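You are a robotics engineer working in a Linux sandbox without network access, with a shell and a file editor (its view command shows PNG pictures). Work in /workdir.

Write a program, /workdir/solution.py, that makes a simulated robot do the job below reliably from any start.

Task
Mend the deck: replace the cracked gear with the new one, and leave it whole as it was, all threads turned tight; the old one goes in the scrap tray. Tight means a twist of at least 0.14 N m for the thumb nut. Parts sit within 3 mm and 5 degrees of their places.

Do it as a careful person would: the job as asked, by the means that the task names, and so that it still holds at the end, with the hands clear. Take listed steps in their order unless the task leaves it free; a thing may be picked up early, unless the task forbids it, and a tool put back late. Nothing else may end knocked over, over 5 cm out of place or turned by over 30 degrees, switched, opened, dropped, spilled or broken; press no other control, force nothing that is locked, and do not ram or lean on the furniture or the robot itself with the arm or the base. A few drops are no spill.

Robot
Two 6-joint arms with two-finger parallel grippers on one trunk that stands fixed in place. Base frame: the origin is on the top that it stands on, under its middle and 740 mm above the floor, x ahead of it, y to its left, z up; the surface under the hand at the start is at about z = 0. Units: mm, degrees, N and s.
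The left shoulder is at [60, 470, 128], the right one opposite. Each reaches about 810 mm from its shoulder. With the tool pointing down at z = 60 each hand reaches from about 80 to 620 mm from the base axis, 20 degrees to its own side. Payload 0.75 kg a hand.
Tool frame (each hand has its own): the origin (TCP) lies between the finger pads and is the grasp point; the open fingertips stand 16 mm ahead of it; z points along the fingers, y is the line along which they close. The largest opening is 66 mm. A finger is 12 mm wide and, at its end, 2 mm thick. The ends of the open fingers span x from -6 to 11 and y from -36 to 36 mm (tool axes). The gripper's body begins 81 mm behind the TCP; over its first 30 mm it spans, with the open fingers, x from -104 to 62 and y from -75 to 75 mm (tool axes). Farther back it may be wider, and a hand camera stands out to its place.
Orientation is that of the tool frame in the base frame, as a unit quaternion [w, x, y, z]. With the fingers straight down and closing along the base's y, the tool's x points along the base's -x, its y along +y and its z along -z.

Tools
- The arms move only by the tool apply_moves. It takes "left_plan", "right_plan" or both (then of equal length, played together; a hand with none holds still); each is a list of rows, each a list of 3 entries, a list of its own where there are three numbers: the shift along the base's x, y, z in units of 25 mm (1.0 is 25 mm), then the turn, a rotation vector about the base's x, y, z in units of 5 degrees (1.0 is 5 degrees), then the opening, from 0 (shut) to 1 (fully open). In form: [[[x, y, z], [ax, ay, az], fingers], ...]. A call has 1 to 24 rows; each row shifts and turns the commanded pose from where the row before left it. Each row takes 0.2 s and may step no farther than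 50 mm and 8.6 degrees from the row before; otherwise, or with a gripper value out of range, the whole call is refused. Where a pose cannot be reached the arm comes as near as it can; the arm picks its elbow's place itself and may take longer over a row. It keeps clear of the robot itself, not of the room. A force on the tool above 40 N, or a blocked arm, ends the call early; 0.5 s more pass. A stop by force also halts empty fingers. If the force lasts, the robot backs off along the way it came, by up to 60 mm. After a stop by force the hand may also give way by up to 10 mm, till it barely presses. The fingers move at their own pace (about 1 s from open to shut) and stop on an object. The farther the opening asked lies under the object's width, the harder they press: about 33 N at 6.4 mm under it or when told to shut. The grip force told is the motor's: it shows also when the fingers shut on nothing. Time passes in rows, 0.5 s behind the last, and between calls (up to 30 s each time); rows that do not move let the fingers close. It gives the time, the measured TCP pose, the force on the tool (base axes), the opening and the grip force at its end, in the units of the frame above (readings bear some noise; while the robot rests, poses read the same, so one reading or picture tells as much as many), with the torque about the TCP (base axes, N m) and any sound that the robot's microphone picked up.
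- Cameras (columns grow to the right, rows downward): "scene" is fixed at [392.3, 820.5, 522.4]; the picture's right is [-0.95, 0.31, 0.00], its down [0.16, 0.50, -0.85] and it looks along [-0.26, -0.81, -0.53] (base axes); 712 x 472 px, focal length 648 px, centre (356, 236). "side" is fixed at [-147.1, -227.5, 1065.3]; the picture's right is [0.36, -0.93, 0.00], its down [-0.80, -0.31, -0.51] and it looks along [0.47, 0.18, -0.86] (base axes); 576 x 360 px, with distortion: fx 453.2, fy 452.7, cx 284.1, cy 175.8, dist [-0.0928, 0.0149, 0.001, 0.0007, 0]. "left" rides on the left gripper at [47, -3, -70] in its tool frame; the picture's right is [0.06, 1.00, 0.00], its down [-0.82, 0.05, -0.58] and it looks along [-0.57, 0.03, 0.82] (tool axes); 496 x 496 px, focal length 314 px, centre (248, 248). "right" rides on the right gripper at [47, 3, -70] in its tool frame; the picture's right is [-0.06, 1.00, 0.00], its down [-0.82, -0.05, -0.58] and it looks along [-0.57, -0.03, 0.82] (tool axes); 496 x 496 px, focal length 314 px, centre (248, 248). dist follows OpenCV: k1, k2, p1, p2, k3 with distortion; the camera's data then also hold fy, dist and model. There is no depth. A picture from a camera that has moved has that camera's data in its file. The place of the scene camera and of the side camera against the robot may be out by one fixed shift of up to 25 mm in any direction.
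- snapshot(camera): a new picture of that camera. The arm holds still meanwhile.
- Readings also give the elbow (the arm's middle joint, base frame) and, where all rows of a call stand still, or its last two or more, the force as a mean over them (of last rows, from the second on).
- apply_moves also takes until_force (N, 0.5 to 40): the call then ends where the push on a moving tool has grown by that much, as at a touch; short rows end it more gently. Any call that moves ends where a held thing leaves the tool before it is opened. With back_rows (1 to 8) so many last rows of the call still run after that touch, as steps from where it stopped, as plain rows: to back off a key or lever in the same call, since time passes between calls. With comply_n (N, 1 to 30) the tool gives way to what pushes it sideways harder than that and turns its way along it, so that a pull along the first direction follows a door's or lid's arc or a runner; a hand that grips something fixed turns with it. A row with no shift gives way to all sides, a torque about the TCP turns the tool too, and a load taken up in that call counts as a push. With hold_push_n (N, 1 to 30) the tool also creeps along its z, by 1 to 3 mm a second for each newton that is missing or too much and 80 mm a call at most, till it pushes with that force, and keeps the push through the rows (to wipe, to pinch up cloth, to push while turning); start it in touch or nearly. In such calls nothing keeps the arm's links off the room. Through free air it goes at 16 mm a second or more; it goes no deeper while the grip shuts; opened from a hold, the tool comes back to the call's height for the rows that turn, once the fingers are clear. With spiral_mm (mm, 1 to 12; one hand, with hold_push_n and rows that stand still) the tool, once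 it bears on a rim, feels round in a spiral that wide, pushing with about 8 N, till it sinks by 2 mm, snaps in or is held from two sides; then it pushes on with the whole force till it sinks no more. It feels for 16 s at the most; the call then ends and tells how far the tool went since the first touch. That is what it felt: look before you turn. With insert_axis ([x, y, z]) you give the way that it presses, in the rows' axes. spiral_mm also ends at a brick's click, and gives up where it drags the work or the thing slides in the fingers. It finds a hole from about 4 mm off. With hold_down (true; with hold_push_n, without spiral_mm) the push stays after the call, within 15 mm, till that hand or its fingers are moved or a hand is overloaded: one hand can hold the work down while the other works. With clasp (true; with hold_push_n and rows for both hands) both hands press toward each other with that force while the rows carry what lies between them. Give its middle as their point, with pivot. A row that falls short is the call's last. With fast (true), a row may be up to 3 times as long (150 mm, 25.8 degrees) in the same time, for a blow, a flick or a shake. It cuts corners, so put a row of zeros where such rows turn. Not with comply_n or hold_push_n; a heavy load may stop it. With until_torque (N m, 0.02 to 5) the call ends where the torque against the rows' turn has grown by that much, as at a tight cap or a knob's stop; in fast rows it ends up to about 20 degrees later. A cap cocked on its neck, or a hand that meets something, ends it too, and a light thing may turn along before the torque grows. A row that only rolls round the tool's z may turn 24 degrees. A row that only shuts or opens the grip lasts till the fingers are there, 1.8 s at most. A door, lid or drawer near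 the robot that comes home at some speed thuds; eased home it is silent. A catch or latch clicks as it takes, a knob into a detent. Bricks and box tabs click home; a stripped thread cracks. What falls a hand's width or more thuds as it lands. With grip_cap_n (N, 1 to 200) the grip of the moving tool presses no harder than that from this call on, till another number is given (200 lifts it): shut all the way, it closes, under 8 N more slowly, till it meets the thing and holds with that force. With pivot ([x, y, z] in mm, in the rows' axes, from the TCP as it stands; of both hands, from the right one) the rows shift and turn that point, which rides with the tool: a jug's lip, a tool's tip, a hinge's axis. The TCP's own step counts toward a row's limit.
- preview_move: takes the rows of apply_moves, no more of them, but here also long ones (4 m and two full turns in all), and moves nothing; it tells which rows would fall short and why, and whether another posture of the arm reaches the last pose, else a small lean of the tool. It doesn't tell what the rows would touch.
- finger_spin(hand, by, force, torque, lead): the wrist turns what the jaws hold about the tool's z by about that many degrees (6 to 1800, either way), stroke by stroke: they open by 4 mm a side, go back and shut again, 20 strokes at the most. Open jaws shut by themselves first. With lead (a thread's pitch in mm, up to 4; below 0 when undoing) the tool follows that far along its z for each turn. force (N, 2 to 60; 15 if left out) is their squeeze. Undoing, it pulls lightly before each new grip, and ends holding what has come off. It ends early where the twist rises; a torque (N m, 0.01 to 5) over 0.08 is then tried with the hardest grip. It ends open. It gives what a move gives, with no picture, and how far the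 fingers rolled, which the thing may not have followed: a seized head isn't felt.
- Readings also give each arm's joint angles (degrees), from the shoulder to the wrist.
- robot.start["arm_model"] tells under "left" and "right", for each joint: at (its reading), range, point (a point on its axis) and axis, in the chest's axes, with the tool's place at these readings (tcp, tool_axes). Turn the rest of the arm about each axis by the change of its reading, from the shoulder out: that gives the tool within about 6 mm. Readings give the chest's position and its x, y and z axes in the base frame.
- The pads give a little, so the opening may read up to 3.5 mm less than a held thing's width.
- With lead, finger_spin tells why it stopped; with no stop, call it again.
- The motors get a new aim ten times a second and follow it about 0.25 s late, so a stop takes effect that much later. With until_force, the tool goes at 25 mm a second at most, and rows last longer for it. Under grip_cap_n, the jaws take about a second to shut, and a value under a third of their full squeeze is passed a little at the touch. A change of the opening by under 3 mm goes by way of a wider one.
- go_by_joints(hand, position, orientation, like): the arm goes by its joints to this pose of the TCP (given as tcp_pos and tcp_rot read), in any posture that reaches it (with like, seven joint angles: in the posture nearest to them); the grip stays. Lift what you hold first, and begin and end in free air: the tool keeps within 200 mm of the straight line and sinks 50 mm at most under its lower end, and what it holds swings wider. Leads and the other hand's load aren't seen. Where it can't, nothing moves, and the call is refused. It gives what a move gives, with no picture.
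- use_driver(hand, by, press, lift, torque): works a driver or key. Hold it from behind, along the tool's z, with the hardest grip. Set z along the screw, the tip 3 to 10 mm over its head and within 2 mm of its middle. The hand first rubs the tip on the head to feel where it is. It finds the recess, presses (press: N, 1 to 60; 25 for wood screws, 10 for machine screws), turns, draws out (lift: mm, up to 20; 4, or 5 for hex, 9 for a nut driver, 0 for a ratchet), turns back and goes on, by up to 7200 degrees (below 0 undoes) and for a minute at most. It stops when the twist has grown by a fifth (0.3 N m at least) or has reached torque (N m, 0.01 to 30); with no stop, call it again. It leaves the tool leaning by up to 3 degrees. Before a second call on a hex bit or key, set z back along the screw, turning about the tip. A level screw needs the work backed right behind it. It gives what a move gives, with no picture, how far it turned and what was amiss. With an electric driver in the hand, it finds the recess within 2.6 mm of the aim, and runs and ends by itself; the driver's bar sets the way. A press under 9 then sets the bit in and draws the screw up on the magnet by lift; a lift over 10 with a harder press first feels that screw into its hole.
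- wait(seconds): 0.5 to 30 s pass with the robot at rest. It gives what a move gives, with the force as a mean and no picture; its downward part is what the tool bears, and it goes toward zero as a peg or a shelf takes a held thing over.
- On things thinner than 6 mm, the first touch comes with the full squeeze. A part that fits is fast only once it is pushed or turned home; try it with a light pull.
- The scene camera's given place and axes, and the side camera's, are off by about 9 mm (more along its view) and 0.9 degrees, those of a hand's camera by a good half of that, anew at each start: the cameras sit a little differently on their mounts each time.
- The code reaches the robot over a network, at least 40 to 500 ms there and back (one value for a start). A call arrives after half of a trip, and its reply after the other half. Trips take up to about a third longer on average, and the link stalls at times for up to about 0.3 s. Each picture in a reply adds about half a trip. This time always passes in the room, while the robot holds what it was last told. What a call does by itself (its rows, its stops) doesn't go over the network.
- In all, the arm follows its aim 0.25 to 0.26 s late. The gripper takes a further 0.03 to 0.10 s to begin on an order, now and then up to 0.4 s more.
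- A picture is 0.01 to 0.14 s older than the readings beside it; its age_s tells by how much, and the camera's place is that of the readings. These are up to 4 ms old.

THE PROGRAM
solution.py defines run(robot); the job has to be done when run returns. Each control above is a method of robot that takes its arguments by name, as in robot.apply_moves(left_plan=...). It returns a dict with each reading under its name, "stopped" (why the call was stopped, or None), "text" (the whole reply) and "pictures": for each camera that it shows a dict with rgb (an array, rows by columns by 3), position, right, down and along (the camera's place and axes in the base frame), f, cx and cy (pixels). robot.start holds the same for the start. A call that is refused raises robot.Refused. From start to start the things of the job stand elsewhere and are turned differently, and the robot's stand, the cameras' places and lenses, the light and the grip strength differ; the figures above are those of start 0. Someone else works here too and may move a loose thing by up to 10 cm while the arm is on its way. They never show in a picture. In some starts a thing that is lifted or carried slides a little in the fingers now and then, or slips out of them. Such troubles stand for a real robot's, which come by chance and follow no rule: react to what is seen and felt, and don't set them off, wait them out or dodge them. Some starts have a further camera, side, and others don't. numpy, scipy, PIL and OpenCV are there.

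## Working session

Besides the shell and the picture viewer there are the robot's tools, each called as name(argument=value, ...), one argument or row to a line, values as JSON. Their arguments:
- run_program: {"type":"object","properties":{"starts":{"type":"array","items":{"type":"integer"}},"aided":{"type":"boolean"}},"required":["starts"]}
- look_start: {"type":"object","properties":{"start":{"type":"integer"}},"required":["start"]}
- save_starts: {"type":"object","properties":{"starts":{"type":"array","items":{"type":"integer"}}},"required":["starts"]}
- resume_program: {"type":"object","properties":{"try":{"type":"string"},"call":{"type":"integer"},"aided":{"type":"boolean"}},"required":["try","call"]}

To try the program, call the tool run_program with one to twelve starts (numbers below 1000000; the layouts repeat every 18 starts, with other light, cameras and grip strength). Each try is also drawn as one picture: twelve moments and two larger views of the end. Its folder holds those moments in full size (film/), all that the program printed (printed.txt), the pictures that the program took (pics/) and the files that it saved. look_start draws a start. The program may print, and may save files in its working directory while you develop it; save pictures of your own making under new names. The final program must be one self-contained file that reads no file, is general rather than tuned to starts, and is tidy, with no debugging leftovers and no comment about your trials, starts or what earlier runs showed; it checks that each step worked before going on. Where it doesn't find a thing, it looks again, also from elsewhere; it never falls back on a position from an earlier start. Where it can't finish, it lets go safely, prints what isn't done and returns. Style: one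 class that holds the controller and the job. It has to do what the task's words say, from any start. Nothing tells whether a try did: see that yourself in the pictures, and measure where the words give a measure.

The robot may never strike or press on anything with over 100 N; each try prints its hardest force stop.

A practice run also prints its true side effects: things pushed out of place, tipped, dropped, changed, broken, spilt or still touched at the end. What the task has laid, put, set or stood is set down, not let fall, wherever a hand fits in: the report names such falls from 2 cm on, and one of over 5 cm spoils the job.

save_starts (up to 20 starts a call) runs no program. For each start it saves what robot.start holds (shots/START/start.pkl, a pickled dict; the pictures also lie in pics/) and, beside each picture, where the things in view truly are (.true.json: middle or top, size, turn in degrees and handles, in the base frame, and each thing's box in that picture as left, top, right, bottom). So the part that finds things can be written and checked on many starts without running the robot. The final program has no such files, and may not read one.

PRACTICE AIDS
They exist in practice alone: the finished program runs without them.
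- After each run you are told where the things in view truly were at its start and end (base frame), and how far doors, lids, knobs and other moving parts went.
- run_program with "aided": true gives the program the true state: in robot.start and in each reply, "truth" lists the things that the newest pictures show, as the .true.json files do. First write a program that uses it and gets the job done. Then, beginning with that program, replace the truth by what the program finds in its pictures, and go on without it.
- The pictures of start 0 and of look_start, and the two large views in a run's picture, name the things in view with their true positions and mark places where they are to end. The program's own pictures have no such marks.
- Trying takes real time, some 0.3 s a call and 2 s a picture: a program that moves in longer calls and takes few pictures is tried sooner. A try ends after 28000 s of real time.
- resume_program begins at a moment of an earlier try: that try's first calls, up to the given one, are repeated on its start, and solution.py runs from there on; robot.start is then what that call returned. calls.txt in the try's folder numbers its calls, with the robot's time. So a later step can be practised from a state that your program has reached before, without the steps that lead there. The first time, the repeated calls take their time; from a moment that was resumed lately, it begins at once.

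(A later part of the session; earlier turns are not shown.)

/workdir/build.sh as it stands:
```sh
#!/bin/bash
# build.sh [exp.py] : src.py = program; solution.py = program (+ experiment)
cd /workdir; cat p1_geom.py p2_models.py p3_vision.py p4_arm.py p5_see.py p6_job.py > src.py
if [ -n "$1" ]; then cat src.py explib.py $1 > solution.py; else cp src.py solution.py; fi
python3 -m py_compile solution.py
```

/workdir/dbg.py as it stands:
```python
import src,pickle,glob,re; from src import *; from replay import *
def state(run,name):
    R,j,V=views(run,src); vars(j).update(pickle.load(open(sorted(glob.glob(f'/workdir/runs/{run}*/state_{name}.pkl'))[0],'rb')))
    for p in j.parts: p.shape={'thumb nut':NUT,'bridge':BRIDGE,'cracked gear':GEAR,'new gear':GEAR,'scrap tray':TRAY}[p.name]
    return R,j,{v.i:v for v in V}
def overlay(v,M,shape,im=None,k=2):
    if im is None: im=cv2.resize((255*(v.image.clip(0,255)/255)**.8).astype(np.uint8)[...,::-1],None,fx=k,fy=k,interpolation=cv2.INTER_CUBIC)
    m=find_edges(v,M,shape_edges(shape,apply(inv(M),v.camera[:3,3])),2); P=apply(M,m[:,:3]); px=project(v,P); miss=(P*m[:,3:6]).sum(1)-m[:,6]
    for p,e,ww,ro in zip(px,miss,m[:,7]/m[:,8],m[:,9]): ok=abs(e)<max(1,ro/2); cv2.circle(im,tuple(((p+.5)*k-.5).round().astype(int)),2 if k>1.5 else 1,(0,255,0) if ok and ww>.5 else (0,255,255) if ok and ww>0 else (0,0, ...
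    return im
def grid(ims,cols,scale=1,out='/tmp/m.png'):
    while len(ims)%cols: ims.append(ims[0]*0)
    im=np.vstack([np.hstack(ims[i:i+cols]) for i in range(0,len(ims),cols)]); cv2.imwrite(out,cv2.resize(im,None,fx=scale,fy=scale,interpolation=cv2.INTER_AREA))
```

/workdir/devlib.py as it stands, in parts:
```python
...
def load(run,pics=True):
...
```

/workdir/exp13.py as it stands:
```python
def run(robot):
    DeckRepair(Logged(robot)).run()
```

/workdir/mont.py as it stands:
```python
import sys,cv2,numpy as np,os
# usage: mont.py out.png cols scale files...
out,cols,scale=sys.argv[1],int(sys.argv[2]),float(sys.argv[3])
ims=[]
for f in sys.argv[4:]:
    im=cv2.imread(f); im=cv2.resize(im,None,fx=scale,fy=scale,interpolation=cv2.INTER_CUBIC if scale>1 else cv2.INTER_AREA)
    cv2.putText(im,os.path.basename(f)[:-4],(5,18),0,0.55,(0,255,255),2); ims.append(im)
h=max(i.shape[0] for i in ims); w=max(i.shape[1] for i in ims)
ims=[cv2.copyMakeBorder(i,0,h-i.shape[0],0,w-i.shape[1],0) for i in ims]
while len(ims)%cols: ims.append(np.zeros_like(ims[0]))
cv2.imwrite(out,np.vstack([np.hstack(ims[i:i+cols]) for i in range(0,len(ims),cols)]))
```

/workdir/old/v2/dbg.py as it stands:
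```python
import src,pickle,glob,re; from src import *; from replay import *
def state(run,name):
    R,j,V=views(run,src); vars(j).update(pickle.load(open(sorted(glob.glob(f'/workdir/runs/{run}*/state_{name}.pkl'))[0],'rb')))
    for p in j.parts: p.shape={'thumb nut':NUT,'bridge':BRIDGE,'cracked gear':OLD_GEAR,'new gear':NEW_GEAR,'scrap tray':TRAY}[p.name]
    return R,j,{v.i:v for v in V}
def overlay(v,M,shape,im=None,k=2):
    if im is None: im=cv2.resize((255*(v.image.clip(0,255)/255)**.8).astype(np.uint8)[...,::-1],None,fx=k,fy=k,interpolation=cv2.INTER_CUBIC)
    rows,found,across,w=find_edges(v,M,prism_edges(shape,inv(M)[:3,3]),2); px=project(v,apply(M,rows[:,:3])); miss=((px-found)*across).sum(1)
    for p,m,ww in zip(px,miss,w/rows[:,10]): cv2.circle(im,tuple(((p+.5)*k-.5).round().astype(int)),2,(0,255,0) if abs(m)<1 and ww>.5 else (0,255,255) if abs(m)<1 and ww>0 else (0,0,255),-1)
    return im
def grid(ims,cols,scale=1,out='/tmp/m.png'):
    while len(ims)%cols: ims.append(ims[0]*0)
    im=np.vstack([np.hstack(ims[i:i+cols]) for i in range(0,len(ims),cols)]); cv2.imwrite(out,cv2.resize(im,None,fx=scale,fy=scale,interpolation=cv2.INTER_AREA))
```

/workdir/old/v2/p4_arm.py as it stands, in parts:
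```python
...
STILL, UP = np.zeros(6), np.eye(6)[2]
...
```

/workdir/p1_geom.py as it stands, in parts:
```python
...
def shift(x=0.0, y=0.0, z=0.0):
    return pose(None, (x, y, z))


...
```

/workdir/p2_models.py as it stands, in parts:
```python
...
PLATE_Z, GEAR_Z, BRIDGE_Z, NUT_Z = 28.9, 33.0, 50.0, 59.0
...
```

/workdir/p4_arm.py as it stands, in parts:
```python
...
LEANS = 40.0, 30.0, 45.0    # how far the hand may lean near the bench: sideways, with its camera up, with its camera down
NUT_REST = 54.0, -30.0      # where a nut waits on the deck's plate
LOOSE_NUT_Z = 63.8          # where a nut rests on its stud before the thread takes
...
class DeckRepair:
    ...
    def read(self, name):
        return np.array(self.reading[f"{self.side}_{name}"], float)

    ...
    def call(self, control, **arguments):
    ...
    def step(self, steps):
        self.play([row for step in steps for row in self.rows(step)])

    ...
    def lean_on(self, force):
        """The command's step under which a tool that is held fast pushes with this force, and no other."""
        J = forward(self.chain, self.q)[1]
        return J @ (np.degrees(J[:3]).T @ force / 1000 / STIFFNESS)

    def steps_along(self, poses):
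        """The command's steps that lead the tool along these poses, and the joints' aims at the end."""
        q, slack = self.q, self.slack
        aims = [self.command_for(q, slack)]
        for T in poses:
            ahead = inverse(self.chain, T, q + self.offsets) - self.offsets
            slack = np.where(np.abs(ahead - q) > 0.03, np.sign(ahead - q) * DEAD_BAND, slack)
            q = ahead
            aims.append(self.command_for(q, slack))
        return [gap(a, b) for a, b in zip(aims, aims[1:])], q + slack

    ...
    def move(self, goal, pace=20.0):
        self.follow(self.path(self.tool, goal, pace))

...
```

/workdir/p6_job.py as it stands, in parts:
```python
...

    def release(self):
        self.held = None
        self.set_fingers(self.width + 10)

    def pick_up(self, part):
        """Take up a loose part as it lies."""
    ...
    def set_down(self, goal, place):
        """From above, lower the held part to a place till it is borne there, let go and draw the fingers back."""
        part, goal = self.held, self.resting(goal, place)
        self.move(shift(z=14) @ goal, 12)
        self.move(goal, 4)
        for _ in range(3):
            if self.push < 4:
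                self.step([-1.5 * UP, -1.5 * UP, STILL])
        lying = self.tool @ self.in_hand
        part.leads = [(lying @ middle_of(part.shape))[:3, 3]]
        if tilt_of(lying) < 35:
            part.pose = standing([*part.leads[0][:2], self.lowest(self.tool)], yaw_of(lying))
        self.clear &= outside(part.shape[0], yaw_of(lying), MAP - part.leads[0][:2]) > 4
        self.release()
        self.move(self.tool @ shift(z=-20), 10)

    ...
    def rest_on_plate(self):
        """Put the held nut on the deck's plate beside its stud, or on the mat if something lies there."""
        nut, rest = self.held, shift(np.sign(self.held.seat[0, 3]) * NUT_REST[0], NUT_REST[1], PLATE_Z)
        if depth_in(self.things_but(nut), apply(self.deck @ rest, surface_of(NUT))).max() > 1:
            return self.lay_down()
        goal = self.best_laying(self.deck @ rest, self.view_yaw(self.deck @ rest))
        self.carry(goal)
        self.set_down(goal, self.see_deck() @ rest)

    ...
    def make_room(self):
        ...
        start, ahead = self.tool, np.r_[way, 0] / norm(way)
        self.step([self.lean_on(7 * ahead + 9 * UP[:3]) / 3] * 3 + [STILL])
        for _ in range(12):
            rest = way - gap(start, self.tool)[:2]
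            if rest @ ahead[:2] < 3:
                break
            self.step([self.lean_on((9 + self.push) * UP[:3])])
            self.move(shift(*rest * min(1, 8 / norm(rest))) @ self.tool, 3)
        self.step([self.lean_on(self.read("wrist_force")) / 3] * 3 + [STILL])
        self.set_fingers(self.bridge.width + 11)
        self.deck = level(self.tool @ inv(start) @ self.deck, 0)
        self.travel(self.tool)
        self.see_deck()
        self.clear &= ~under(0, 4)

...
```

```bash
cd /workdir && sed -n 128,175p runs/028_start18/trace.txt | cut -c1-210; ls runs/028_start18/pics | head -50 | tr '\n' ' '
```

```text
  80 t157 settle [109.67 316.56  83.22   5.55] 0.70 1.50 -> None n2 miss [0.19 0.11 0.41 0.01 0.08 0.05]
  81 t158 step [3] -> None [109.4  316.78  80.62] F[0.6, -0.8, 0.9] Tz-0.02 w29.6
  82 t159 set_fingers 0 -> None [109.3  316.93  80.26]F[0.4, 1.3, 4.7] Tz-0.01 w18.7 g33.2
  82 t159 grip thumb nut [107.74 316.35  63.72   0.09  -0.21 -84.45] [109.67 316.56  80.22   5.55] 18.80 -> None [ -1.63  -0.04 -16.54  -0.27  -0.14  -0.  ] F[0.4, 1.3, 4.7] Tz-0.01 w18.7
  83 t160 step [3] -> None [109.14 317.01  81.87] foot 65.33 F[0.4, -2.3, -2.9] Tz-0.04 w18.7
  83 t160 follow [2] -> None to [109.3  316.93  84.26   5.44] miss [ 0.16 -0.08  2.4  -0.26 -0.11  0.  ] F[0.4, -2.3, -2.9] Tz-0.04 w18.7
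  84 t162 step [3] -> None [108.46 318.87  85.5 ] foot 68.97 F[-0.7, 0.5, -2.6] Tz-0.06 w18.7
  84 t162 follow [2] -> None to [109.3  316.93  85.87   5.44] miss [ 0.85 -1.94  0.36 -0.41 -0.26  0.15] F[-0.7, 0.5, -2.6] Tz-0.06 w18.7
  85 t163 step [5] -> None [109.7  316.98  95.17] foot 78.63 F[0.7, -0.6, -2.5] Tz0.01 w18.7
  85 t163 follow [4] -> None to [109.3  316.93  94.5    5.44] miss [-0.4  -0.05 -0.67  0.4  -0.02  0.19] F[0.7, -0.6, -2.5] Tz0.01 w18.7
  85 t163 take_out thumb nut -> True 
  86 t163 can_reach [ 79.57 315.48  45.43   5.55] -> True 
  86 t163 easiest thumb nut [72] -> ns cost 11.7 w 18.8 at [ 79.57 315.48  45.43] yaw 6 lean [-0.27  0.14  0.  ]
  87 t166 step [5] -> None [ 79.38 313.54  95.43] foot 78.90 F[-0.5, -0.7, -0.1] Tz-0.01 w18.7
  87 t166 follow [4] -> None to [ 79.57 315.48  92.61   5.55] miss [ 0.19  1.94 -2.81  0.56 -0.06 -0.3 ] F[-0.5, -0.7, -0.1] Tz-0.01 w18.7
  87 t166 carry [ 79.57 315.48  45.43   5.55] -> None 
  88 t166 see_held ns -> True [ -1.58   0.22 -17.09  -0.27   0.    -0.02]
  88 t166 fit_deck ns -> q0.80 n107 [-0.31  0.44 -0.06  0.02 -0.01  0.16]
  89 t168 step [4] -> None [ 80.52 316.89  58.82] foot 41.73 F[0.1, 0.4, 0.5] Tz0.01 w18.7
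  89 t168 follow [3] -> None to [ 79.08 315.57  59.95   5.55] miss [-1.44 -1.32  1.13 -0.65  0.26  0.08] F[0.1, 0.4, 0.5] Tz0.01 w18.7
  90 t170 step [5] -> None [ 78.51 315.75  45.97] foot 28.89 F[0.2, 4.7, 17.3] Tz-0.01 w18.7
  90 t170 follow [4] -> None to [ 79.08 315.57  45.95   5.55] miss [ 0.57 -0.18 -0.02 -0.66  0.    0.15] F[0.2, 4.7, 17.3] Tz-0.01 w18.7
   !! stopped in row 1 (left hand): the force on the tool passed its limit at 48 N (the readings are from after the stop); the commanded pose is now the measured one ['stopped in row 1 (left hand): the force on
  91 t170 set_fingers RAISED the arm was stopped (stopped in row 1 (left hand): the force on the tool passed its limit at 48 N (the readings are from after the stop))
  91 t170 release RAISED the arm was stopped (stopped in row 1 (left hand): the force on the tool passed its limit at 48 N (the readings are from after the stop))
  91 t170 set_down RAISED the arm was stopped (stopped in row 1 (left hand): the force on the tool passed its limit at 48 N (the readings are from after the stop))
== checkpoint t01 call 92 t 172
  93 t173 set_fingers 36.10 -> None [ 77.95 319.26  46.53]F[0.1, 1.1, 0.3] Tz0.01 w36.3 g0.2
  94 t174 step [4] -> None [ 78.23 318.42  60.79] F[0.6, -0.7, -2.3] Tz0.02 w36.3
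  94 t174 follow [3] -> None to [ 77.95 319.26  61.53   5.89] miss [-0.28  0.84  0.74  0.54 -0.01  0.15] F[0.6, -0.7, -2.3] Tz0.02 w36.3
  95 t178 step [15] -> None [111.91 264.45 168.2 ] F[-0.5, 1.4, -2.1] Tz0.04 w36.3
  95 t178 follow [14] -> None to [112.69 264.98 170.   -75.59] miss [ 0.77  0.53  1.8  -0.44  0.18 -0.22] F[-0.5, 1.4, -2.1] Tz0.04 w36.3
  96 t178 fit_deck ns -> q0.87 n278 [-1.61 -0.04  0.25  0.02 -0.01 -0.27]
  96 t178 find_deck -> None 
  97 t181 step [12] -> None [107.88 315.9  112.92] F[1.3, -1.1, 0.9] Tz0.01 w36.3
  97 t181 follow [11] -> None to [106.16 316.73 112.     5.44] miss [-1.72  0.82 -0.92 -0.13 -0.05  0.24] F[1.3, -1.1, 0.9] Tz0.01 w36.3
  98 t181 fit_deck ns -> q0.92 n232 [ 1.31 -0.67  0.06  0.   -0.19  0.16]
  98 t181 locate ns thumb nut [107.31 316.05  63.84   0.14  -0.16 -84.4 ] [6] -> None 
  98 t181 on_seat thumb nut -> False [('thumb nut', [70.0, 315.0, 36.0], 97.0, 0), ('thumb nut', [111.0, 213.0, 65.0], -85.0, 0)]
  99 t181 can_reach [ 78.89 315.58  45.32   5.28] -> False 
 100 t181 can_reach [ 78.77 316.09  45.32  20.28] -> False 
 101 t181 can_reach [ 78.87 315.06  45.32  -9.72] -> False 
 102 t181 can_reach [ 78.53 316.55  45.32  35.28] -> False 
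 103 t181 can_reach [ 78.43 314.12  45.32 -39.72] -> True 
 104 t181 can_reach [ 77.59 313.52  45.32 -69.72] -> True 
 105 t181 can_reach [ 76.57 315.37  45.54   5.28] -> False 
 106 t181 can_reach [ 81.08 315.78  44.51   5.28] -> False 
 107 t181 can_reach [ 76.58 315.28  45.54  20.28] -> True 
000_left.json 000_left.png 000_right.json 000_right.png 000_scene.json 000_scene.png 000_side.json 000_side.png 002_left.json 002_left.png 004_left.json 004_left.png 007_left.json 007_left.png 009_left.json 009_left.png 011_left.json 011_left.png 014_left.json 014_left.png 017_left.json 017_left.png 019_left.json 019_left.png 022_left.json 022_left.png 024_left.json 024_left.png 027_left.json 027_left.png 031_left.json 031_left.png 033_left.json 033_left.png 053_left.json 053_left.png 057_left.json 057_left.png 060_left.json 060_left.png 071_left.json 071_left.png 084_left.json 084_left.png 096_left.json 096_left.png 098_left.json 098_left.png 110_left.json 110_left.png 
```

```bash
cd /workdir && cat > an61.py <<'E'
from dbg import *
from devlib import load
import sys
L=load(sys.argv[1])
for i in range(int(sys.argv[2]),int(sys.argv[3])):
    n,kw,r=L[i]
    if 'left_tcp_pos' in r:
        P=kw.get('left_plan',[])
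        print(i,n[:5],'t%.1f'%r['time'],len(P),'sum',np.round(25*np.sum([p[0] for p in P],0),1) if P else '',r['left_tcp_pos'],'F',r['left_wrist_force'],r['left_wrist_torque'],'w',r['left_gripper_width'],r['left_grasp_force'],'STOP' if r['stopped'] else '')
E
python3 an61.py 028_start18 86 95; ls runs/028_start18/pics | grep -c png; python3 mont.py /tmp/m.png 2 1.4 runs/028_start18/pics/084_left.png runs/028_start18/pics/098_left.png
```

```text
87 apply t165.8 5 sum [-31.4   1.1  -4.2] [79.2, 319.2, 94.2] F [-0.5, -0.7, -0.1] [0.04, -0.01, -0.01] w 18.7 32.9 
89 apply t167.9 4 sum [  0.3   3.3 -37.7] [80.3, 322.9, 57.6] F [0.1, 0.4, 0.5] [0.09, -0.01, 0.01] w 18.7 33.1 
90 apply t169.6 5 sum [ -1.7  -0.6 -14.1] [78.3, 321.9, 44.7] F [0.2, 4.7, 17.3] [0.14, -0.02, -0.01] w 18.7 32.0 
91 apply t170.5 1 sum [0. 0. 0.] [77.8, 324.2, 45.0] F [0.2, 2.7, 6.0] [-0.11, -0.05, 0.02] w 28.1 0.0 STOP
92 wait t171.6 0 sum  [77.8, 324.3, 45.0] F [0.2, 2.3, 4.7] [-0.07, -0.02, 0.02] w 26.1 0.0 
93 apply t172.7 1 sum [0. 0. 0.] [77.7, 325.4, 45.5] F [0.1, 1.1, 0.3] [0.07, 0.01, 0.01] w 36.3 0.2 
94 apply t174.1 4 sum [ 0.3 -2.2 17.8] [78.0, 324.4, 59.6] F [0.6, -0.7, -2.3] [-0.03, 0.01, 0.02] w 36.3 0.1 
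85
```

View /tmp/m.png

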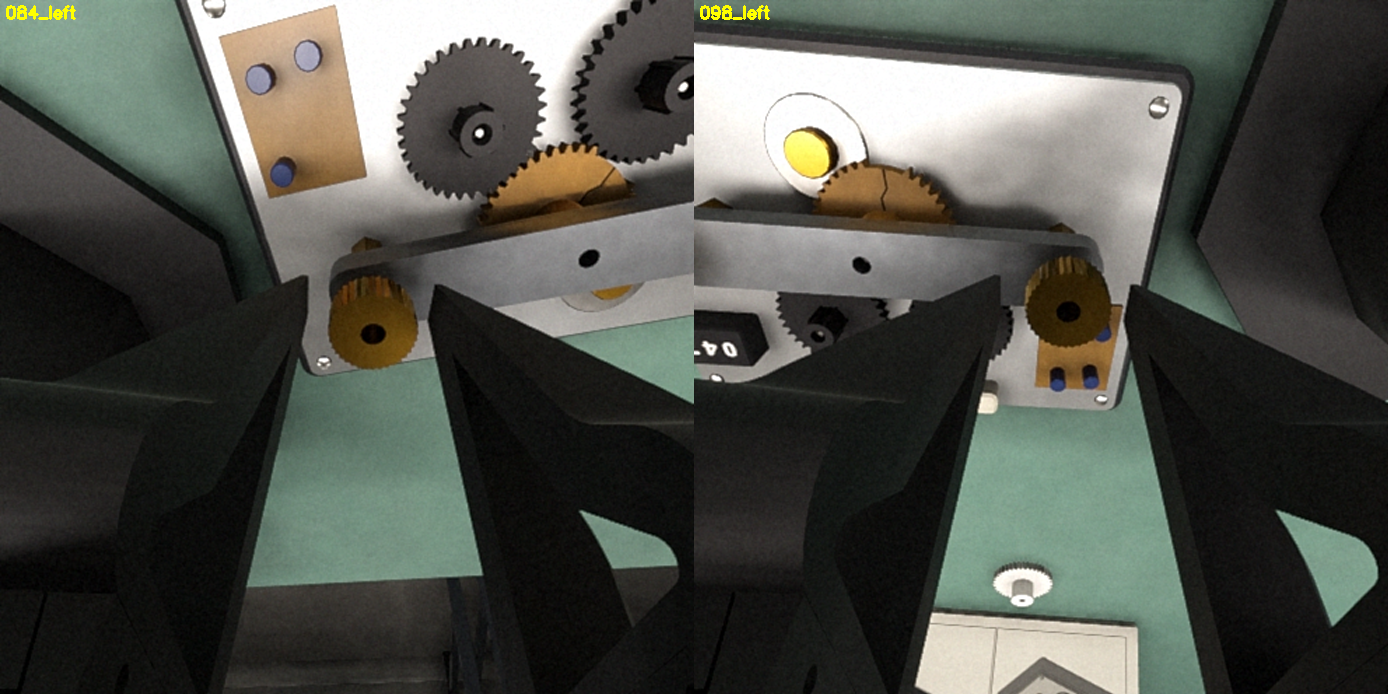

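```bash
cd /workdir && cat > ed.py <<'E'
def sub(f,a,b,n=1):
    s=open(f).read(); assert s.count(a)==n,(f,a,s.count(a)); open(f,'w').write(s.replace(a,b))
def between(f,a,b,new):
    s=open(f).read(); i=s.index(a); k=s.index(b,i); open(f,'w').write(s[:i]+new+s[k:])
E
python3 - <<'E'
from ed import *
sub('p4_arm.py','''    def steps_along(self, poses):''','''    def ease(self):
        """Take back the force with which the tool bears on something."""
        self.step([self.lean_on(self.read("wrist_force")) / 3] * 3 + [STILL])

    def steps_along(self, poses):''')
sub('p6_job.py','''        self.step([self.lean_on(self.read("wrist_force")) / 3] * 3 + [STILL])
''','''        self.ease()
''')
sub('p6_job.py','''    def release(self):
        self.held = None
''','''    def release(self):
        self.held = None
        if self.push > 8:
            self.ease()
''')
sub('p6_job.py','''        self.move(goal, 4)
        for _ in range(3):
            if self.push < 4:
                self.step([-1.5 * UP, -1.5 * UP, STILL])
''','''        self.move(shift(z=2) @ goal, 4)
        for _ in range(6):
            if self.push < 4:
                self.step([-UP, -UP, STILL])
''')
sub('p6_job.py','NUT_REST[0], NUT_REST[1], PLATE_Z)','NUT_REST[0], *NUT_REST[1:])')
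sub('p4_arm.py','NUT_REST = 54.0, -30.0      #','NUT_REST = 54, -30, 30      #')
E
./build.sh exp13.py
```

```text
(no output)
```

run_program(
  starts=[19,20,21,22,23,24,33,36],
  aided=true,
)

```text
start 19: the program ran to its end; ended at 742 s after 430 calls; force stops 0; side effects: none; picture: runs/029_start19/film.png
truly, at the start (base frame, mm): tape deck middle [214.0, 112.0, 34.0], turned -95.0 degrees; reel hub middle [232.0, 132.0, 41.0], turned -95.0 degrees; reel hub middle [228.0, 90.0, 41.0], turned -95.0 degrees; gear middle [357.0, 209.0, 8.0], turned 46.0 degrees; gear bridge middle [200.0, 114.0, 55.0], turned -95.0 degrees; thumb nut middle [205.0, 165.0, 65.0], turned -95.0 degrees; thumb nut middle [195.0, 62.0, 65.0], turned -95.0 degrees; cracked gear middle [200.0, 114.0, 41.0], turned -95.0 degrees; scrap tray top [300.0, -100.0, 4.0], turned 159.0 degrees; scrap tray middle [300.0, -100.0, 10.0], turned 159.0 degrees; leaflet middle [571.0, 50.0, 133.0], turned -88.0 degrees; top frame middle [296.0, -315.0, 13.0], turned -92.0 degrees
truly, at the end (base frame, mm): tape deck middle [210.0, 121.0, 34.0], turned -96.0 degrees; reel hub middle [228.0, 140.0, 41.0], turned -96.0 degrees; reel hub middle [223.0, 98.0, 41.0], turned -96.0 degrees; gear middle [196.0, 123.0, 41.0], turned 86.0 degrees; gear bridge middle [196.0, 122.0, 54.0], turned -96.0 degrees; thumb nut middle [202.0, 174.0, 65.0], turned 55.0 degrees; thumb nut middle [191.0, 71.0, 65.0], turned 40.0 degrees; cracked gear middle [299.0, -97.0, 12.0], turned -166.0 degrees; scrap tray top [300.0, -101.0, 4.0], turned 159.0 degrees; scrap tray middle [300.0, -101.0, 10.0], turned 159.0 degrees; switch board middle [296.0, -435.0, 6.0], turned -87.0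 degrees; keypad case middle [296.0, -560.0, 13.0], turned -90.0 degrees; top frame middle [296.0, -315.0, 13.0], turned -92.0 degrees; leaflet middle [565.0, -455.0, 133.0], turned -90.0 degrees; leaflet middle [571.0, 50.0, 133.0], turned -88.0 degrees
Trouble: the bridge was lost from sight.
The deck is mended.

start 20: the program ran to its end; ended at 633 s after 353 calls; force stops 0; side effects: none; picture: runs/029_start20/film.png
truly, at the start (base frame, mm): tape deck middle [73.0, 222.0, 34.0], turned -38.0 degrees; reel hub middle [66.0, 248.0, 41.0], turned -38.0 degrees; reel hub middle [100.0, 222.0, 41.0], turned -38.0 degrees; gear middle [223.0, 315.0, 8.0], turned -5.0 degrees; gear bridge middle [65.0, 211.0, 55.0], turned -38.0 degrees; thumb nut middle [23.0, 243.0, 65.0], turned -38.0 degrees; thumb nut middle [106.0, 180.0, 65.0], turned -38.0 degrees; cracked gear middle [65.0, 211.0, 41.0], turned -38.0 degrees; scrap tray top [251.0, 150.0, 4.0], turned 164.0 degrees; leaflet middle [440.0, 278.0, 133.0], turned -89.0 degrees; leaflet middle [465.0, -255.0, 133.0], turned -90.0 degrees; keypad case middle [196.0, -360.0, 13.0], turned -90.0 degrees; scrap tray middle [251.0, 150.0, 10.0], turned 164.0 degrees; switch board middle [196.0, -235.0, 6.0], turned -87.0 degrees; top frame middle [196.0, -115.0, 13.0], turned -92.0 degrees
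truly, at the end (base frame, mm): tape deck middle [74.0, 231.0, 34.0], turned -39.0 degrees; reel hub middle [67.0, 257.0, 41.0], turned -38.0 degrees; reel hub middle [100.0, 231.0, 41.0], turned -39.0 degrees; gear middle [65.0, 220.0, 41.0], turned 90.0 degrees; gear bridge middle [65.0, 220.0, 54.0], turned -38.0 degrees; thumb nut middle [24.0, 253.0, 65.0], turned 117.0 degrees; thumb nut middle [106.0, 188.0, 65.0], turned 109.0 degrees; cracked gear middle [250.0, 152.0, 12.0], turned -161.0 degrees; scrap tray top [251.0, 150.0, 4.0], turned 164.0 degrees; scrap tray middle [251.0, 150.0, 10.0], turned 164.0 degrees; leaflet middle [465.0, -255.0, 133.0], turned -90.0 degrees; keypad case middle [196.0, -360.0, 13.0], turned -90.0 degrees; leaflet middle [440.0, 278.0, 133.0], turned -89.0 degrees; switch board middle [196.0, -235.0, 6.0], turned -87.0 degrees; top frame middle [196.0, -115.0, 13.0], turned -92.0 degrees
The deck is mended.

start 21: the program ran to its end; ended at 1310 s after 653 calls; force stops 0; side effects: none; picture: runs/029_start21/film.png
truly, at the start (base frame, mm): tape deck middle [198.0, 75.0, 34.0], turned -108.0 degrees; reel hub middle [220.0, 90.0, 41.0], turned -108.0 degrees; reel hub middle [206.0, 50.0, 41.0], turned -108.0 degrees; gear middle [403.0, 110.0, 8.0], turned 114.0 degrees; gear bridge middle [185.0, 80.0, 55.0], turned -108.0 degrees; thumb nut middle [201.0, 129.0, 65.0], turned -108.0 degrees; thumb nut middle [168.0, 30.0, 65.0], turned -108.0 degrees; cracked gear middle [185.0, 80.0, 41.0], turned -108.0 degrees; scrap tray top [392.0, -32.0, 4.0], turned 3.0 degrees; scrap tray middle [392.0, -32.0, 10.0], turned 3.0 degrees; leaflet middle [602.0, 61.0, 133.0], turned -98.0 degrees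; top frame middle [346.0, -265.0, 13.0], turned -92.0 degrees; switch board middle [346.0, -385.0, 6.0], turned -87.0 degrees
truly, at the end (base frame, mm): tape deck middle [190.0, 88.0, 34.0], turned -108.0 degrees; reel hub middle [212.0, 103.0, 41.0], turned -108.0 degrees; reel hub middle [199.0, 63.0, 41.0], turned -108.0 degrees; gear middle [177.0, 92.0, 41.0], turned 167.0 degrees; gear bridge middle [177.0, 92.0, 54.0], turned -107.0 degrees; thumb nut middle [193.0, 142.0, 65.0], turned 37.0 degrees; thumb nut middle [161.0, 43.0, 65.0], turned 43.0 degrees; cracked gear middle [394.0, -33.0, 12.0], turned 143.0 degrees; scrap tray top [393.0, -34.0, 4.0], turned 3.0 degrees; keypad case middle [346.0, -510.0, 13.0], turned -90.0 degrees; switch board middle [346.0, -385.0, 6.0], turned -87.0 degrees; scrap tray middle [393.0, -34.0, 10.0], turned 3.0 degrees; top frame middle [346.0, -265.0, 13.0], turned -92.0 degrees; leaflet middle [615.0, -405.0, 133.0], turned -90.0 degrees; leaflet middle [602.0, 61.0, 133.0], turned -98.0 degrees
Trouble: the cracked gear doesn't lie in the tray.
The deck is mended.

start 22: the program ran to its end; ended at 749 s after 401 calls; force stops 0; side effects: none; picture: runs/029_start22/film.png
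truly, at the start (base frame, mm): tape deck middle [262.0, 115.0, 34.0], turned -84.0 degrees; reel hub middle [276.0, 138.0, 41.0], turned -84.0 degrees; reel hub middle [281.0, 96.0, 41.0], turned -84.0 degrees; gear middle [380.0, -28.0, 8.0], turned -33.0 degrees; gear bridge middle [249.0, 113.0, 55.0], turned -84.0 degrees; thumb nut middle [243.0, 165.0, 65.0], turned -84.0 degrees; thumb nut middle [254.0, 62.0, 65.0], turned -84.0 degrees; cracked gear middle [249.0, 113.0, 41.0], turned -84.0 degrees; scrap tray top [251.0, -90.0, 4.0], turned -57.0 degrees; scrap tray middle [251.0, -90.0, 10.0], turned -57.0 degrees; leaflet middle [544.0, 139.0, 133.0], turned -91.0 degrees; top frame middle [296.0, -315.0, 13.0], turned -92.0 degrees; switch board middle [296.0, -435.0, 6.0], turned -87.0 degrees
truly, at the end (base frame, mm): tape deck middle [250.0, 129.0, 34.0], turned -88.0 degrees; reel hub middle [266.0, 151.0, 41.0], turned -88.0 degrees; reel hub middle [267.0, 108.0, 41.0], turned -88.0 degrees; gear middle [237.0, 129.0, 41.0], turned 60.0 degrees; gear bridge middle [237.0, 129.0, 54.0], turned -88.0 degrees; thumb nut middle [235.0, 181.0, 65.0], turned 62.0 degrees; thumb nut middle [238.0, 77.0, 65.0], turned 66.0 degrees; cracked gear middle [251.0, -91.0, 12.0], turned -162.0 degrees; scrap tray top [251.0, -90.0, 4.0], turned -57.0 degrees; scrap tray middle [251.0, -90.0, 10.0], turned -57.0 degrees; switch board middle [296.0, -435.0, 6.0], turned -87.0 degrees; keypad case middle [296.0, -560.0, 13.0], turned -90.0 degrees; top frame middle [296.0, -315.0, 13.0], turned -92.0 degrees; leaflet middle [544.0, 139.0, 133.0], turned -91.0 degrees; leaflet middle [565.0, -455.0, 133.0], turned -90.0 degrees
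Trouble: the bridge slipped out of the fingers.
The deck is mended.

start 23: the program ran to its end; ended at 715 s after 396 calls; force stops 0; side effects: none; picture: runs/029_start23/film.png
truly, at the start (base frame, mm): tape deck middle [185.0, 102.0, 34.0], turned -35.0 degrees; reel hub middle [177.0, 128.0, 41.0], turned -35.0 degrees; reel hub middle [212.0, 103.0, 41.0], turned -35.0 degrees; gear middle [369.0, 155.0, 8.0], turned -29.0 degrees; gear bridge middle [177.0, 91.0, 55.0], turned -35.0 degrees; thumb nut middle [135.0, 121.0, 65.0], turned -35.0 degrees; thumb nut middle [220.0, 61.0, 65.0], turned -35.0 degrees; cracked gear middle [177.0, 91.0, 41.0], turned -35.0 degrees; scrap tray top [396.0, -6.0, 4.0], turned -131.0 degrees; scrap tray middle [396.0, -6.0, 10.0], turned -131.0 degrees; top frame middle [346.0, -265.0, 13.0], turned -92.0 degrees; leaflet middle [600.0, 127.0, 133.0], turned -91.0 degrees; switch board middle [346.0, -385.0, 6.0], turned -87.0 degrees
truly, at the end (base frame, mm): tape deck middle [185.0, 114.0, 34.0], turned -36.0 degrees; reel hub middle [177.0, 140.0, 41.0], turned -36.0 degrees; reel hub middle [211.0, 115.0, 41.0], turned -36.0 degrees; gear middle [176.0, 103.0, 41.0], turned 65.0 degrees; gear bridge middle [177.0, 103.0, 54.0], turned -36.0 degrees; thumb nut middle [134.0, 134.0, 65.0], turned 114.0 degrees; thumb nut middle [218.0, 72.0, 65.0], turned 118.0 degrees; cracked gear middle [396.0, -6.0, 12.0], turned -146.0 degrees; scrap tray top [396.0, -6.0, 4.0], turned -131.0 degrees; scrap tray middle [396.0, -6.0, 10.0], turned -131.0 degrees; keypad case middle [346.0, -510.0, 13.0], turned -90.0 degrees; switch board middle [346.0, -385.0, 6.0], turned -87.0 degrees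; top frame middle [346.0, -265.0, 13.0], turned -92.0 degrees; leaflet middle [600.0, 127.0, 133.0], turned -91.0 degrees; leaflet middle [615.0, -405.0, 133.0], turned -90.0 degrees
The deck is mended.

start 24: the program ran to its end; ended at 930 s after 535 calls; force stops 0; side effects: none; picture: runs/029_start24/film.png
truly, at the start (base frame, mm): tape deck middle [406.0, 32.0, 34.0], turned -113.0 degrees; reel hub middle [429.0, 45.0, 41.0], turned -113.0 degrees; reel hub middle [413.0, 6.0, 41.0], turned -113.0 degrees; gear middle [364.0, 222.0, 8.0], turned 120.0 degrees; gear bridge middle [393.0, 37.0, 55.0], turned -113.0 degrees; thumb nut middle [413.0, 85.0, 65.0], turned -113.0 degrees; thumb nut middle [373.0, -11.0, 65.0], turned -113.0 degrees; cracked gear middle [393.0, 37.0, 41.0], turned -113.0 degrees; scrap tray top [198.0, 27.0, 4.0], turned -74.0 degrees; top frame middle [346.0, -265.0, 13.0], turned -92.0 degrees; scrap tray middle [198.0, 27.0, 10.0], turned -74.0 degrees; leaflet middle [631.0, 85.0, 133.0], turned -91.0 degrees; switch board middle [346.0, -385.0, 6.0], turned -87.0 degrees; leaflet middle [615.0, -405.0, 133.0], turned -90.0 degrees
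truly, at the end (base frame, mm): tape deck middle [372.0, 81.0, 34.0], turned -113.0 degrees; reel hub middle [395.0, 94.0, 41.0], turned -114.0 degrees; reel hub middle [379.0, 56.0, 41.0], turned -113.0 degrees; gear middle [360.0, 87.0, 41.0], turned 148.0 degrees; gear bridge middle [360.0, 87.0, 54.0], turned 67.0 degrees; thumb nut middle [380.0, 135.0, 65.0], turned 34.0 degrees; thumb nut middle [339.0, 39.0, 65.0], turned 35.0 degrees; cracked gear middle [198.0, 29.0, 12.0], turned -163.0 degrees; scrap tray top [198.0, 27.0, 4.0], turned -74.0 degrees; scrap tray middle [198.0, 27.0, 10.0], turned -74.0 degrees; keypad case middle [346.0, -510.0, 13.0], turned -90.0 degrees; switch board middle [346.0, -385.0, 6.0], turned -87.0 degrees; leaflet middle [631.0, 85.0, 133.0], turned -91.0 degrees; top frame middle [346.0, -265.0, 13.0], turned -92.0 degrees; leaflet middle [615.0, -405.0, 133.0], turned -90.0 degrees
Trouble: the arm was stopped (stopped in row 3 (left hand): the arm was blocked).
Trouble: the bridge was lost from sight.
Trouble: the bridge slipped out of the fingers.
Trouble: the bridge slipped out of the fingers.
The deck is mended.

start 33: the program ran to its end; ended at 807 s after 424 calls; force stops 0; side effects: none; picture: runs/029_start33/film.png
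truly, at the start (base frame, mm): tape deck middle [163.0, 256.0, 34.0], turned -73.0 degrees; reel hub middle [172.0, 281.0, 41.0], turned -73.0 degrees; reel hub middle [185.0, 241.0, 41.0], turned -73.0 degrees; gear middle [348.0, 295.0, 8.0], turned 177.0 degrees; gear bridge middle [150.0, 252.0, 55.0], turned -73.0 degrees; thumb nut middle [134.0, 302.0, 65.0], turned -73.0 degrees; thumb nut middle [165.0, 202.0, 65.0], turned -73.0 degrees; cracked gear middle [150.0, 252.0, 41.0], turned -73.0 degrees; scrap tray top [344.0, 198.0, 4.0], turned -101.0 degrees; keypad case middle [246.0, -310.0, 13.0], turned -90.0 degrees; leaflet middle [515.0, -205.0, 133.0], turned -90.0 degrees; leaflet middle [529.0, 349.0, 133.0], turned -90.0 degrees; scrap tray middle [344.0, 198.0, 10.0], turned -101.0 degrees; switch board middle [246.0, -185.0, 6.0], turned -87.0 degrees
truly, at the end (base frame, mm): tape deck middle [153.0, 269.0, 34.0], turned -77.0 degrees; reel hub middle [163.0, 294.0, 41.0], turned -77.0 degrees; reel hub middle [173.0, 252.0, 41.0], turned -77.0 degrees; gear middle [139.0, 266.0, 41.0], turned -78.0 degrees; gear bridge middle [139.0, 266.0, 54.0], turned -77.0 degrees; thumb nut middle [127.0, 317.0, 65.0], turned 79.0 degrees; thumb nut middle [151.0, 216.0, 65.0], turned 63.0 degrees; cracked gear middle [344.0, 198.0, 12.0], turned -149.0 degrees; scrap tray top [344.0, 198.0, 4.0], turned -101.0 degrees; scrap tray middle [344.0, 198.0, 10.0], turned -101.0 degrees; keypad case middle [246.0, -310.0, 13.0], turned -90.0 degrees; leaflet middle [515.0, -205.0, 133.0], turned -90.0 degrees; top frame middle [246.0, -65.0, 13.0], turned -92.0 degrees; switch board middle [246.0, -185.0, 6.0], turned -87.0 degrees; leaflet middle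 [529.0, 349.0, 133.0], turned -90.0 degrees
Trouble: the bridge was lost from sight.
Trouble: the bridge isn't seen in the fingers.
Trouble: the bridge slipped out of the fingers.
The deck is mended.

start 36: the program ran to its end; ended at 762 s after 489 calls; force stops 1, the hardest at 42 N; side effects: none; picture: runs/029_start36/film.png
truly, at the start (base frame, mm): tape deck middle [109.0, 300.0, 34.0], turned -86.0 degrees; reel hub middle [124.0, 322.0, 41.0], turned -86.0 degrees; reel hub middle [126.0, 280.0, 41.0], turned -86.0 degrees; gear middle [361.0, 340.0, 8.0], turned 158.0 degrees; gear bridge middle [95.0, 299.0, 55.0], turned -86.0 degrees; thumb nut middle [91.0, 351.0, 65.0], turned -86.0 degrees; thumb nut middle [99.0, 247.0, 65.0], turned -86.0 degrees; cracked gear middle [95.0, 299.0, 41.0], turned -86.0 degrees; scrap tray top [144.0, 92.0, 4.0], turned 124.0 degrees; keypad case middle [246.0, -360.0, 13.0], turned -90.0 degrees; leaflet middle [515.0, -255.0, 133.0], turned -90.0 degrees; switch board middle [246.0, -235.0, 6.0], turned -87.0 degrees; leaflet middle [509.0, 228.0, 133.0], turned -90.0 degrees; top frame middle [246.0, -115.0, 13.0], turned -92.0 degrees
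truly, at the end (base frame, mm): tape deck middle [121.0, 271.0, 34.0], turned -88.0 degrees; reel hub middle [136.0, 292.0, 41.0], turned -88.0 degrees; reel hub middle [137.0, 250.0, 41.0], turned -88.0 degrees; gear middle [107.0, 270.0, 41.0], turned -27.0 degrees; gear bridge middle [107.0, 271.0, 54.0], turned -88.0 degrees; thumb nut middle [105.0, 323.0, 65.0], turned -116.0 degrees; thumb nut middle [108.0, 219.0, 65.0], turned 71.0 degrees; cracked gear middle [143.0, 90.0, 12.0], turned -166.0 degrees; scrap tray top [144.0, 92.0, 4.0], turned 124.0 degrees; scrap tray middle [144.0, 92.0, 10.0], turned 124.0 degrees; keypad case middle [246.0, -360.0, 13.0], turned -90.0 degrees; leaflet middle [515.0, -255.0, 133.0], turned -90.0 degrees; switch board middle [246.0, -235.0, 6.0], turned -87.0 degrees; leaflet middle [509.0, 228.0, 133.0], turned -90.0 degrees; top frame middle [246.0, -115.0, 13.0], turned -92.0 degrees
Trouble: the arm was stopped (stopped in row 4 (left hand): the force on the tool passed its limit at 42 N (the readings are from after the stop)).
The deck is mended.
```

```bash
cd /workdir && cat > ctx.sh <<'E'
#!/bin/bash
# ctx.sh RUN before after : trace lines round each first RAISED
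awk -v B=${2:-8} -v A=${3:-0} '{l[NR]=$0} END{last=-99; for(i=1;i<=NR;i++) if(l[i]~/RAISED/){ if(i-last>3){ c=0; s=""; for(k=i-1;k>0&&c<B;k--) if(l[k]!~/ step \[/||l[k+1]!~/ follow /){s=l[k]"\n"s;c++}; printf "%s",s; print l[i]; print "--"}; last=i}}' runs/$1/trace.txt | sed 's/-> None //; s/  */ /g' | cut -c1-${4:-170}
E
chmod +x ctx.sh; ./ctx.sh 029_start19 9; ./ctx.sh 029_start33 9; ./ctx.sh 029_start36 6
```

```text
 219 t371 easiest bridge [540] -> ns cost 0.5 w 17.3 at [ 74.43 142.8 16.65] yaw -102 lean [ 0. 0. -0.]
 220 t375 follow [13] to [ 74.43 142.8 112. -101.8 ] miss [-1.57 1.75 -3.15 -0.04 -0.51 -0.24] F[0.3, -3.3, -0.9] Tz0.02 w35.6
 221 t375 spots ns bridge [ 74.84 144.76 0.15 -0. -0. -101.8 ] 150 -> [14] ['0.99', '0.79', '0.77']
 221 t375 seek_part ns bridge [ 74.84 144.76 0.15 -0. -0. -101.8 ] 150 -> q1.00 n78 
 221 t375 confirm bridge -> True 
 221 t375 easiest bridge [540] -> ns cost 0.5 w 17.3 at [ 74.13 142.98 16.65] yaw -102 lean [ 0. 0. -0.]
 222 t376 follow [1] to [ 74.13 142.98 112. -101.78] miss [ 0.63 -1.13 0.4 0.16 -0.23 0.27] F[0.3, -3.5, 0.6] Tz-0.01 w31.6
 223 t377 follow [3] to [ 74.13 142.98 56.65 -101.78] miss [ 1.33 -0.7 -0.17 -0.09 0.1 0.25] F[-0.6, -0.6, 1.5] Tz0.04 w31.6
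 224 t377 locate ns bridge [ 74.54 144.93 0.15 0. 0. 78.22] 
 224 t377 pick_up RAISED the bridge was lost from sight
--
 200 t373 easiest bridge [540] -> ns cost 0.0 w 17.3 at [278.18 379.28 14.55] yaw -22 lean [0. 0. 0.]
 201 t376 follow [6] to [278.18 379.28 112. -22.46] miss [ 2.62 -1.85 2.24 -0.64 -0.45 0.2 ] F[-1.6, 0.4, -0.7] Tz0.02 w35.5
 202 t376 spots ns bridge [276.33 380.04 -1.95 0. 0. -22.46] 150 -> [12] ['0.99', '0.89', '0.66']
 202 t376 seek_part ns bridge [276.33 380.04 -1.95 0. 0. -22.46] 150 -> q0.72 n59 
 202 t376 confirm bridge -> True 
 202 t376 easiest bridge [540] -> ns cost 0.0 w 17.3 at [277.08 380.7 14.55] yaw -22 lean [0. 0. 0.]
 203 t377 follow [1] to [277.08 380.7 112. -22.07] miss [-0.56 0.11 -1.35 -0.03 0.38 0.17] F[-0.2, -0.4, -1.7] Tz-0.01 w31.5
 204 t379 follow [3] to [277.08 380.7 54.55 -22.07] miss [ 0. 0.27 -1.51 0.06 0.07 -0.3 ] F[-0.3, -0.9, -0.3] Tz0.02 w31.5
 205 t379 locate ns bridge [275.23 381.45 -1.95 0. 0. 157.93] 
 205 t379 pick_up RAISED the bridge was lost from sight
--
 235 t450 settle [218.77 419.73 21.28 -22.04] 1.00 1.50 1.50 n1 miss [ 0.37 0.25 -0.34 -0.23 -0.05 -0.26]
 236 t451 step [3] [218.83 419.23 18.16] F[0.2, -0.6, 1.2] Tz-0.04 w31.5
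 237 t452 set_fingers 0 [218.43 418.4 18. ]F[-0.2, 0.4, 5.8] Tz-0.01 w18.1 g32.6
 237 t452 grip bridge [215.77 418.05 0.01 3.07 12. 157.54] [218.77 419.73 17.28 -22.04] 17.30 [ -2.17 0.02 -18. -0.03 -0.33 179.98] F[-0.2, 0.4, 5.8] Tz-0.01 w18.1
 238 t454 follow [3] to [218.43 418.4 33. -22.02] miss [ 0.88 -0.71 3.05 -0.01 -0.29 0.13] F[-0.6, -1.7, -2.5] Tz0.03 w17.7
 238 t454 pick_up bridge 
 239 t457 follow [12] to [146.87 254.16 114.9 -72.81] miss [-0.61 -3.01 2.34 -0.84 0.05 -0.16] F[-0.9, 4.4, 0.9] Tz0.01 w17.5
 239 t457 carry [146.87 254.16 85. -72.81] 
 240 t457 see_held ns -> False [ -2.17 0.02 -18. -0.03 -0.33 179.98]
 240 t457 insert RAISED the bridge isn't seen in the fingers
--
 240 t457 see_held ns -> False [ -2.17 0.02 -18. -0.03 -0.33 179.98]
 240 t457 insert RAISED the bridge isn't seen in the fingers
== checkpoint t02 call 241 t 459
 242 t460 follow [3] to [147.42 256.77 127.64 -72.62] miss [-0.06 1.18 -1.58 0.61 0.35 0.17] F[-1.0, -0.1, -2.4] Tz-0.02 w17.5
 242 t460 free_place bridge -> [ 44. 140. 0. 0. 0. 0.] 
 242 t460 easiest bridge [72] -> ns cost 0.0 w 17.3 at [ 43.94 137.82 18. ] yaw -93 lean [0.21 0.02 0. ]
 243 t463 follow [7] to [ 43.94 137.82 113.14 -92.78] miss [-0.38 1.1 -0.91 -0.07 -0.18 -0.08] F[-0.3, 2.2, -0.3] Tz-0.01 w17.5
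 243 t463 carry [ 43.94 137.82 18. -92.78] 
 244 t463 see_held ns -> False [ -2.17 0.02 -18. -0.03 -0.33 179.98]
 245 t465 step RAISED the bridge slipped out of the fingers
--
 208 t358 step [5] [116.86 262.94 84.94] foot 57.74 F[-0.1, 0.0, 1.5] Tz0.0 w13.9
 209 t359 step [5] [116.58 264.06 84.11] foot 56.91 F[0.0, 0.1, 2.1] Tz0.01 w13.9
 209 t359 settle [116.8 263.92 83.98 3.37] 0.40 1.00 3 n2 miss [ 0.22 -0.14 -0.13 0.01 0.25 0.04]
 210 t362 step [10] [115.22 267.21 76.23] foot 49.04 F[0.8, 0.2, 0.6] Tz-0.01 w13.9
 211 t363 step [3] [115.72 265.11 75.89] foot 48.70 F[0.5, 0.0, 5.5] Tz-0.01 w13.9
 !! stopped in row 4 (left hand): the force on the tool passed its limit at 42 N (the readings are from after the stop); the commanded pose is now the measured one ['stop
 212 t365 step RAISED the arm was stopped (stopped in row 4 (left hand): the force on the tool passed its limit at 42 N (the readings are from after the stop))
--
```

```bash
cd /workdir && cat > tl.sh <<'E'
#!/bin/bash
# tl.sh RUN fromcall tocall [width]: trace by call numbers
awk -v A=$2 -v B=$3 '{l[NR]=$0;n[NR]=$1} END{on=0; for(i=1;i<=NR;i++){ if(n[i]~/^[0-9]+$/) on=(n[i]+0>=A&&n[i]+0<=B); if(on&&(l[i]!~/ step \[/||l[i+1]!~/ follow /)) print l[i]}}' runs/$1/trace.txt | sed 's/-> None //; s/  */ /g' | cut -c1-${4:-170}
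E
chmod +x tl.sh; ./tl.sh 029_start33 206 234 | grep -v "fit_deck\|follow"; ./tl.sh 029_start19 225 240 | grep -v "fit_deck\|follow"; ls runs/029_start33/pics | grep -c png; grep -n "snapshot" runs/029_start33/calls.txt | sed -n '50,75p' | cut -c1-40 | tr '\n' ' '
```

```text
 207 t381 set_fingers 41.50 [276.78 380.15 54.98]F[0.1, 1.4, 0.7] Tz0.05 w41.6 g0.0
 210 t385 find_deck 
 212 t389 locate ns bridge [146.27 256.28 49.98 -0.12 0.06 -72.83] [6] 
 212 t389 on_seat bridge -> False [('gear bridge', [221.0, 416.0, 5.0], -22.0, 0)]
 220 t404 hunt bridge [275.23 381.45 -1.95] 90 -> q0.74 n261 merit 0.71 at [217.69 418.57 4.81] tilt 4 [('gear bridge', [221.0, 416.0, 5.0], -22.0, 0)]
 228 t433 hunt bridge [217.61 418.28 0.32] 24 -> q0.81 n305 merit 0.78 at [217.64 418.35 5.57] tilt 9 [('gear bridge', [221.0, 416.0, 5.0], -22.0, 0)]
 229 t433 can_reach [220.28 419.26 17.41 -22. ] -> True 
 229 t433 easiest bridge [540] -> ns cost 2.2 w 17.3 at [220.35 419.4 18.4 ] yaw -22 lean [ 8.81 0.5 -0. ]
 232 t446 locate ns bridge [217.35 417.72 1.12 3.05 12.01 157.58] -> [216.88 417.8 0.72 3.05 12.01 157.6 ] 
 234 t448 locate ns bridge [216.88 417.8 0.72 3.05 12.01 157.6 ] -> [215.77 418.05 0.01 3.07 12. 157.54] 
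 226 t380 set_fingers 41.60 [ 73.49 144.36 56.15]F[0.0, 0.0, 1.4] Tz0.0 w41.6 g0.1
 229 t383 find_deck 
 231 t386 locate ns bridge [204.31 118.47 50.39 -0.03 0.08 -95.25] [6] 
 231 t386 on_seat bridge -> False [('gear bridge', [85.0, 223.0, 5.0], -104.0, 0)]
 239 t398 hunt bridge [ 74.54 144.93 0.15] 90 -> q0.92 n285 merit 0.90 at [ 90.38 224.28 3.98] tilt 2 [('gear bridge', [85.0, 223.0, 5.0], -104.0, 0)]
95
226:226 429.7 s snapshot 228:228 433.3 s snapshot 232:232 446.2 s snapshot 234:234 447.8 s snapshot 240:240 457.3 s snapshot 244:244 462.8 s snapshot 250:250 471.8 s snapshot 252:252 475.2 s snapshot 254:254 477.6 s snapshot 256:256 481.3 s snapshot 258:258 484.9 s snapshot 260:260 488.6 s snapshot 263:263 513.2 s snapshot 265:265 514.8 s snapshot 274:274 528.7 s snapshot 276:276 530.5 s snapshot 286:286 547.6 s snapshot 290:290 550.7 s snapshot 294:294 553.6 s snapshot 296:296 555.2 s snapshot 302:302 563.8 s snapshot 304:304 565.2 s snapshot 314:314 580.3 s snapshot 316:316 582.5 s snapshot 318:318 584.4 s snapshot 327:327 609.9 s snapshot 
```

```bash
cd /workdir && cat > pic.py <<'E'
# pic.py RUN scale cols call... : montage of the snapshots taken at these calls (trace numbering), optional crop via env CROP=x0,y0,x1,y1
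import sys,os,glob,cv2,numpy as np
run=sys.argv[1]; sc=float(sys.argv[2]); cols=int(sys.argv[3])
snaps=[int(l.split()[0]) for l in open(f'runs/{run}/calls.txt') if 'snapshot' in l]
files=sorted(f for f in glob.glob(f'runs/{run}/pics/*_left.png') if not f.endswith('/000_left.png'))
ims=[]
for c in map(int,sys.argv[4:]):
    im=cv2.imread(files[snaps.index(c)-(len(snaps)-len(files))])
    if os.environ.get('CROP'): x0,y0,x1,y1=map(int,os.environ['CROP'].split(',')); im=im[y0:y1,x0:x1]
    im=cv2.resize(im,None,fx=sc,fy=sc,interpolation=cv2.INTER_CUBIC); cv2.putText(im,str(c),(4,14),0,.5,(0,255,255),1); ims.append(im)
while len(ims)%cols: ims.append(0*ims[0])
cv2.imwrite('/tmp/m.png',np.vstack([np.hstack(ims[k:k+cols]) for k in range(0,len(ims),cols)])); print(len(snaps),len(files))
E
python3 pic.py 029_start33 0.9 3 234 240 244; python3 - <<'E'
from devlib import load
L=load('029_start33')
for i in (233,239,243,249):
    print(i+1,L[i][0],[(t['centre'],t['yaw'],t['tilt']) for t in L[i][2].get('truth',[]) if 'bridge' in t['name']])
E
```

```text
91 91
234 apply_moves [([221.0, 416.0, 5.0], -22.0, 0)]
240 apply_moves [([149.0, 256.0, 98.0], -73.0, 27)]
244 apply_moves [([45.0, 137.0, 99.0], -93.0, 28)]
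250 apply_moves [([45.0, 132.0, 5.0], -93.0, 0)]
```

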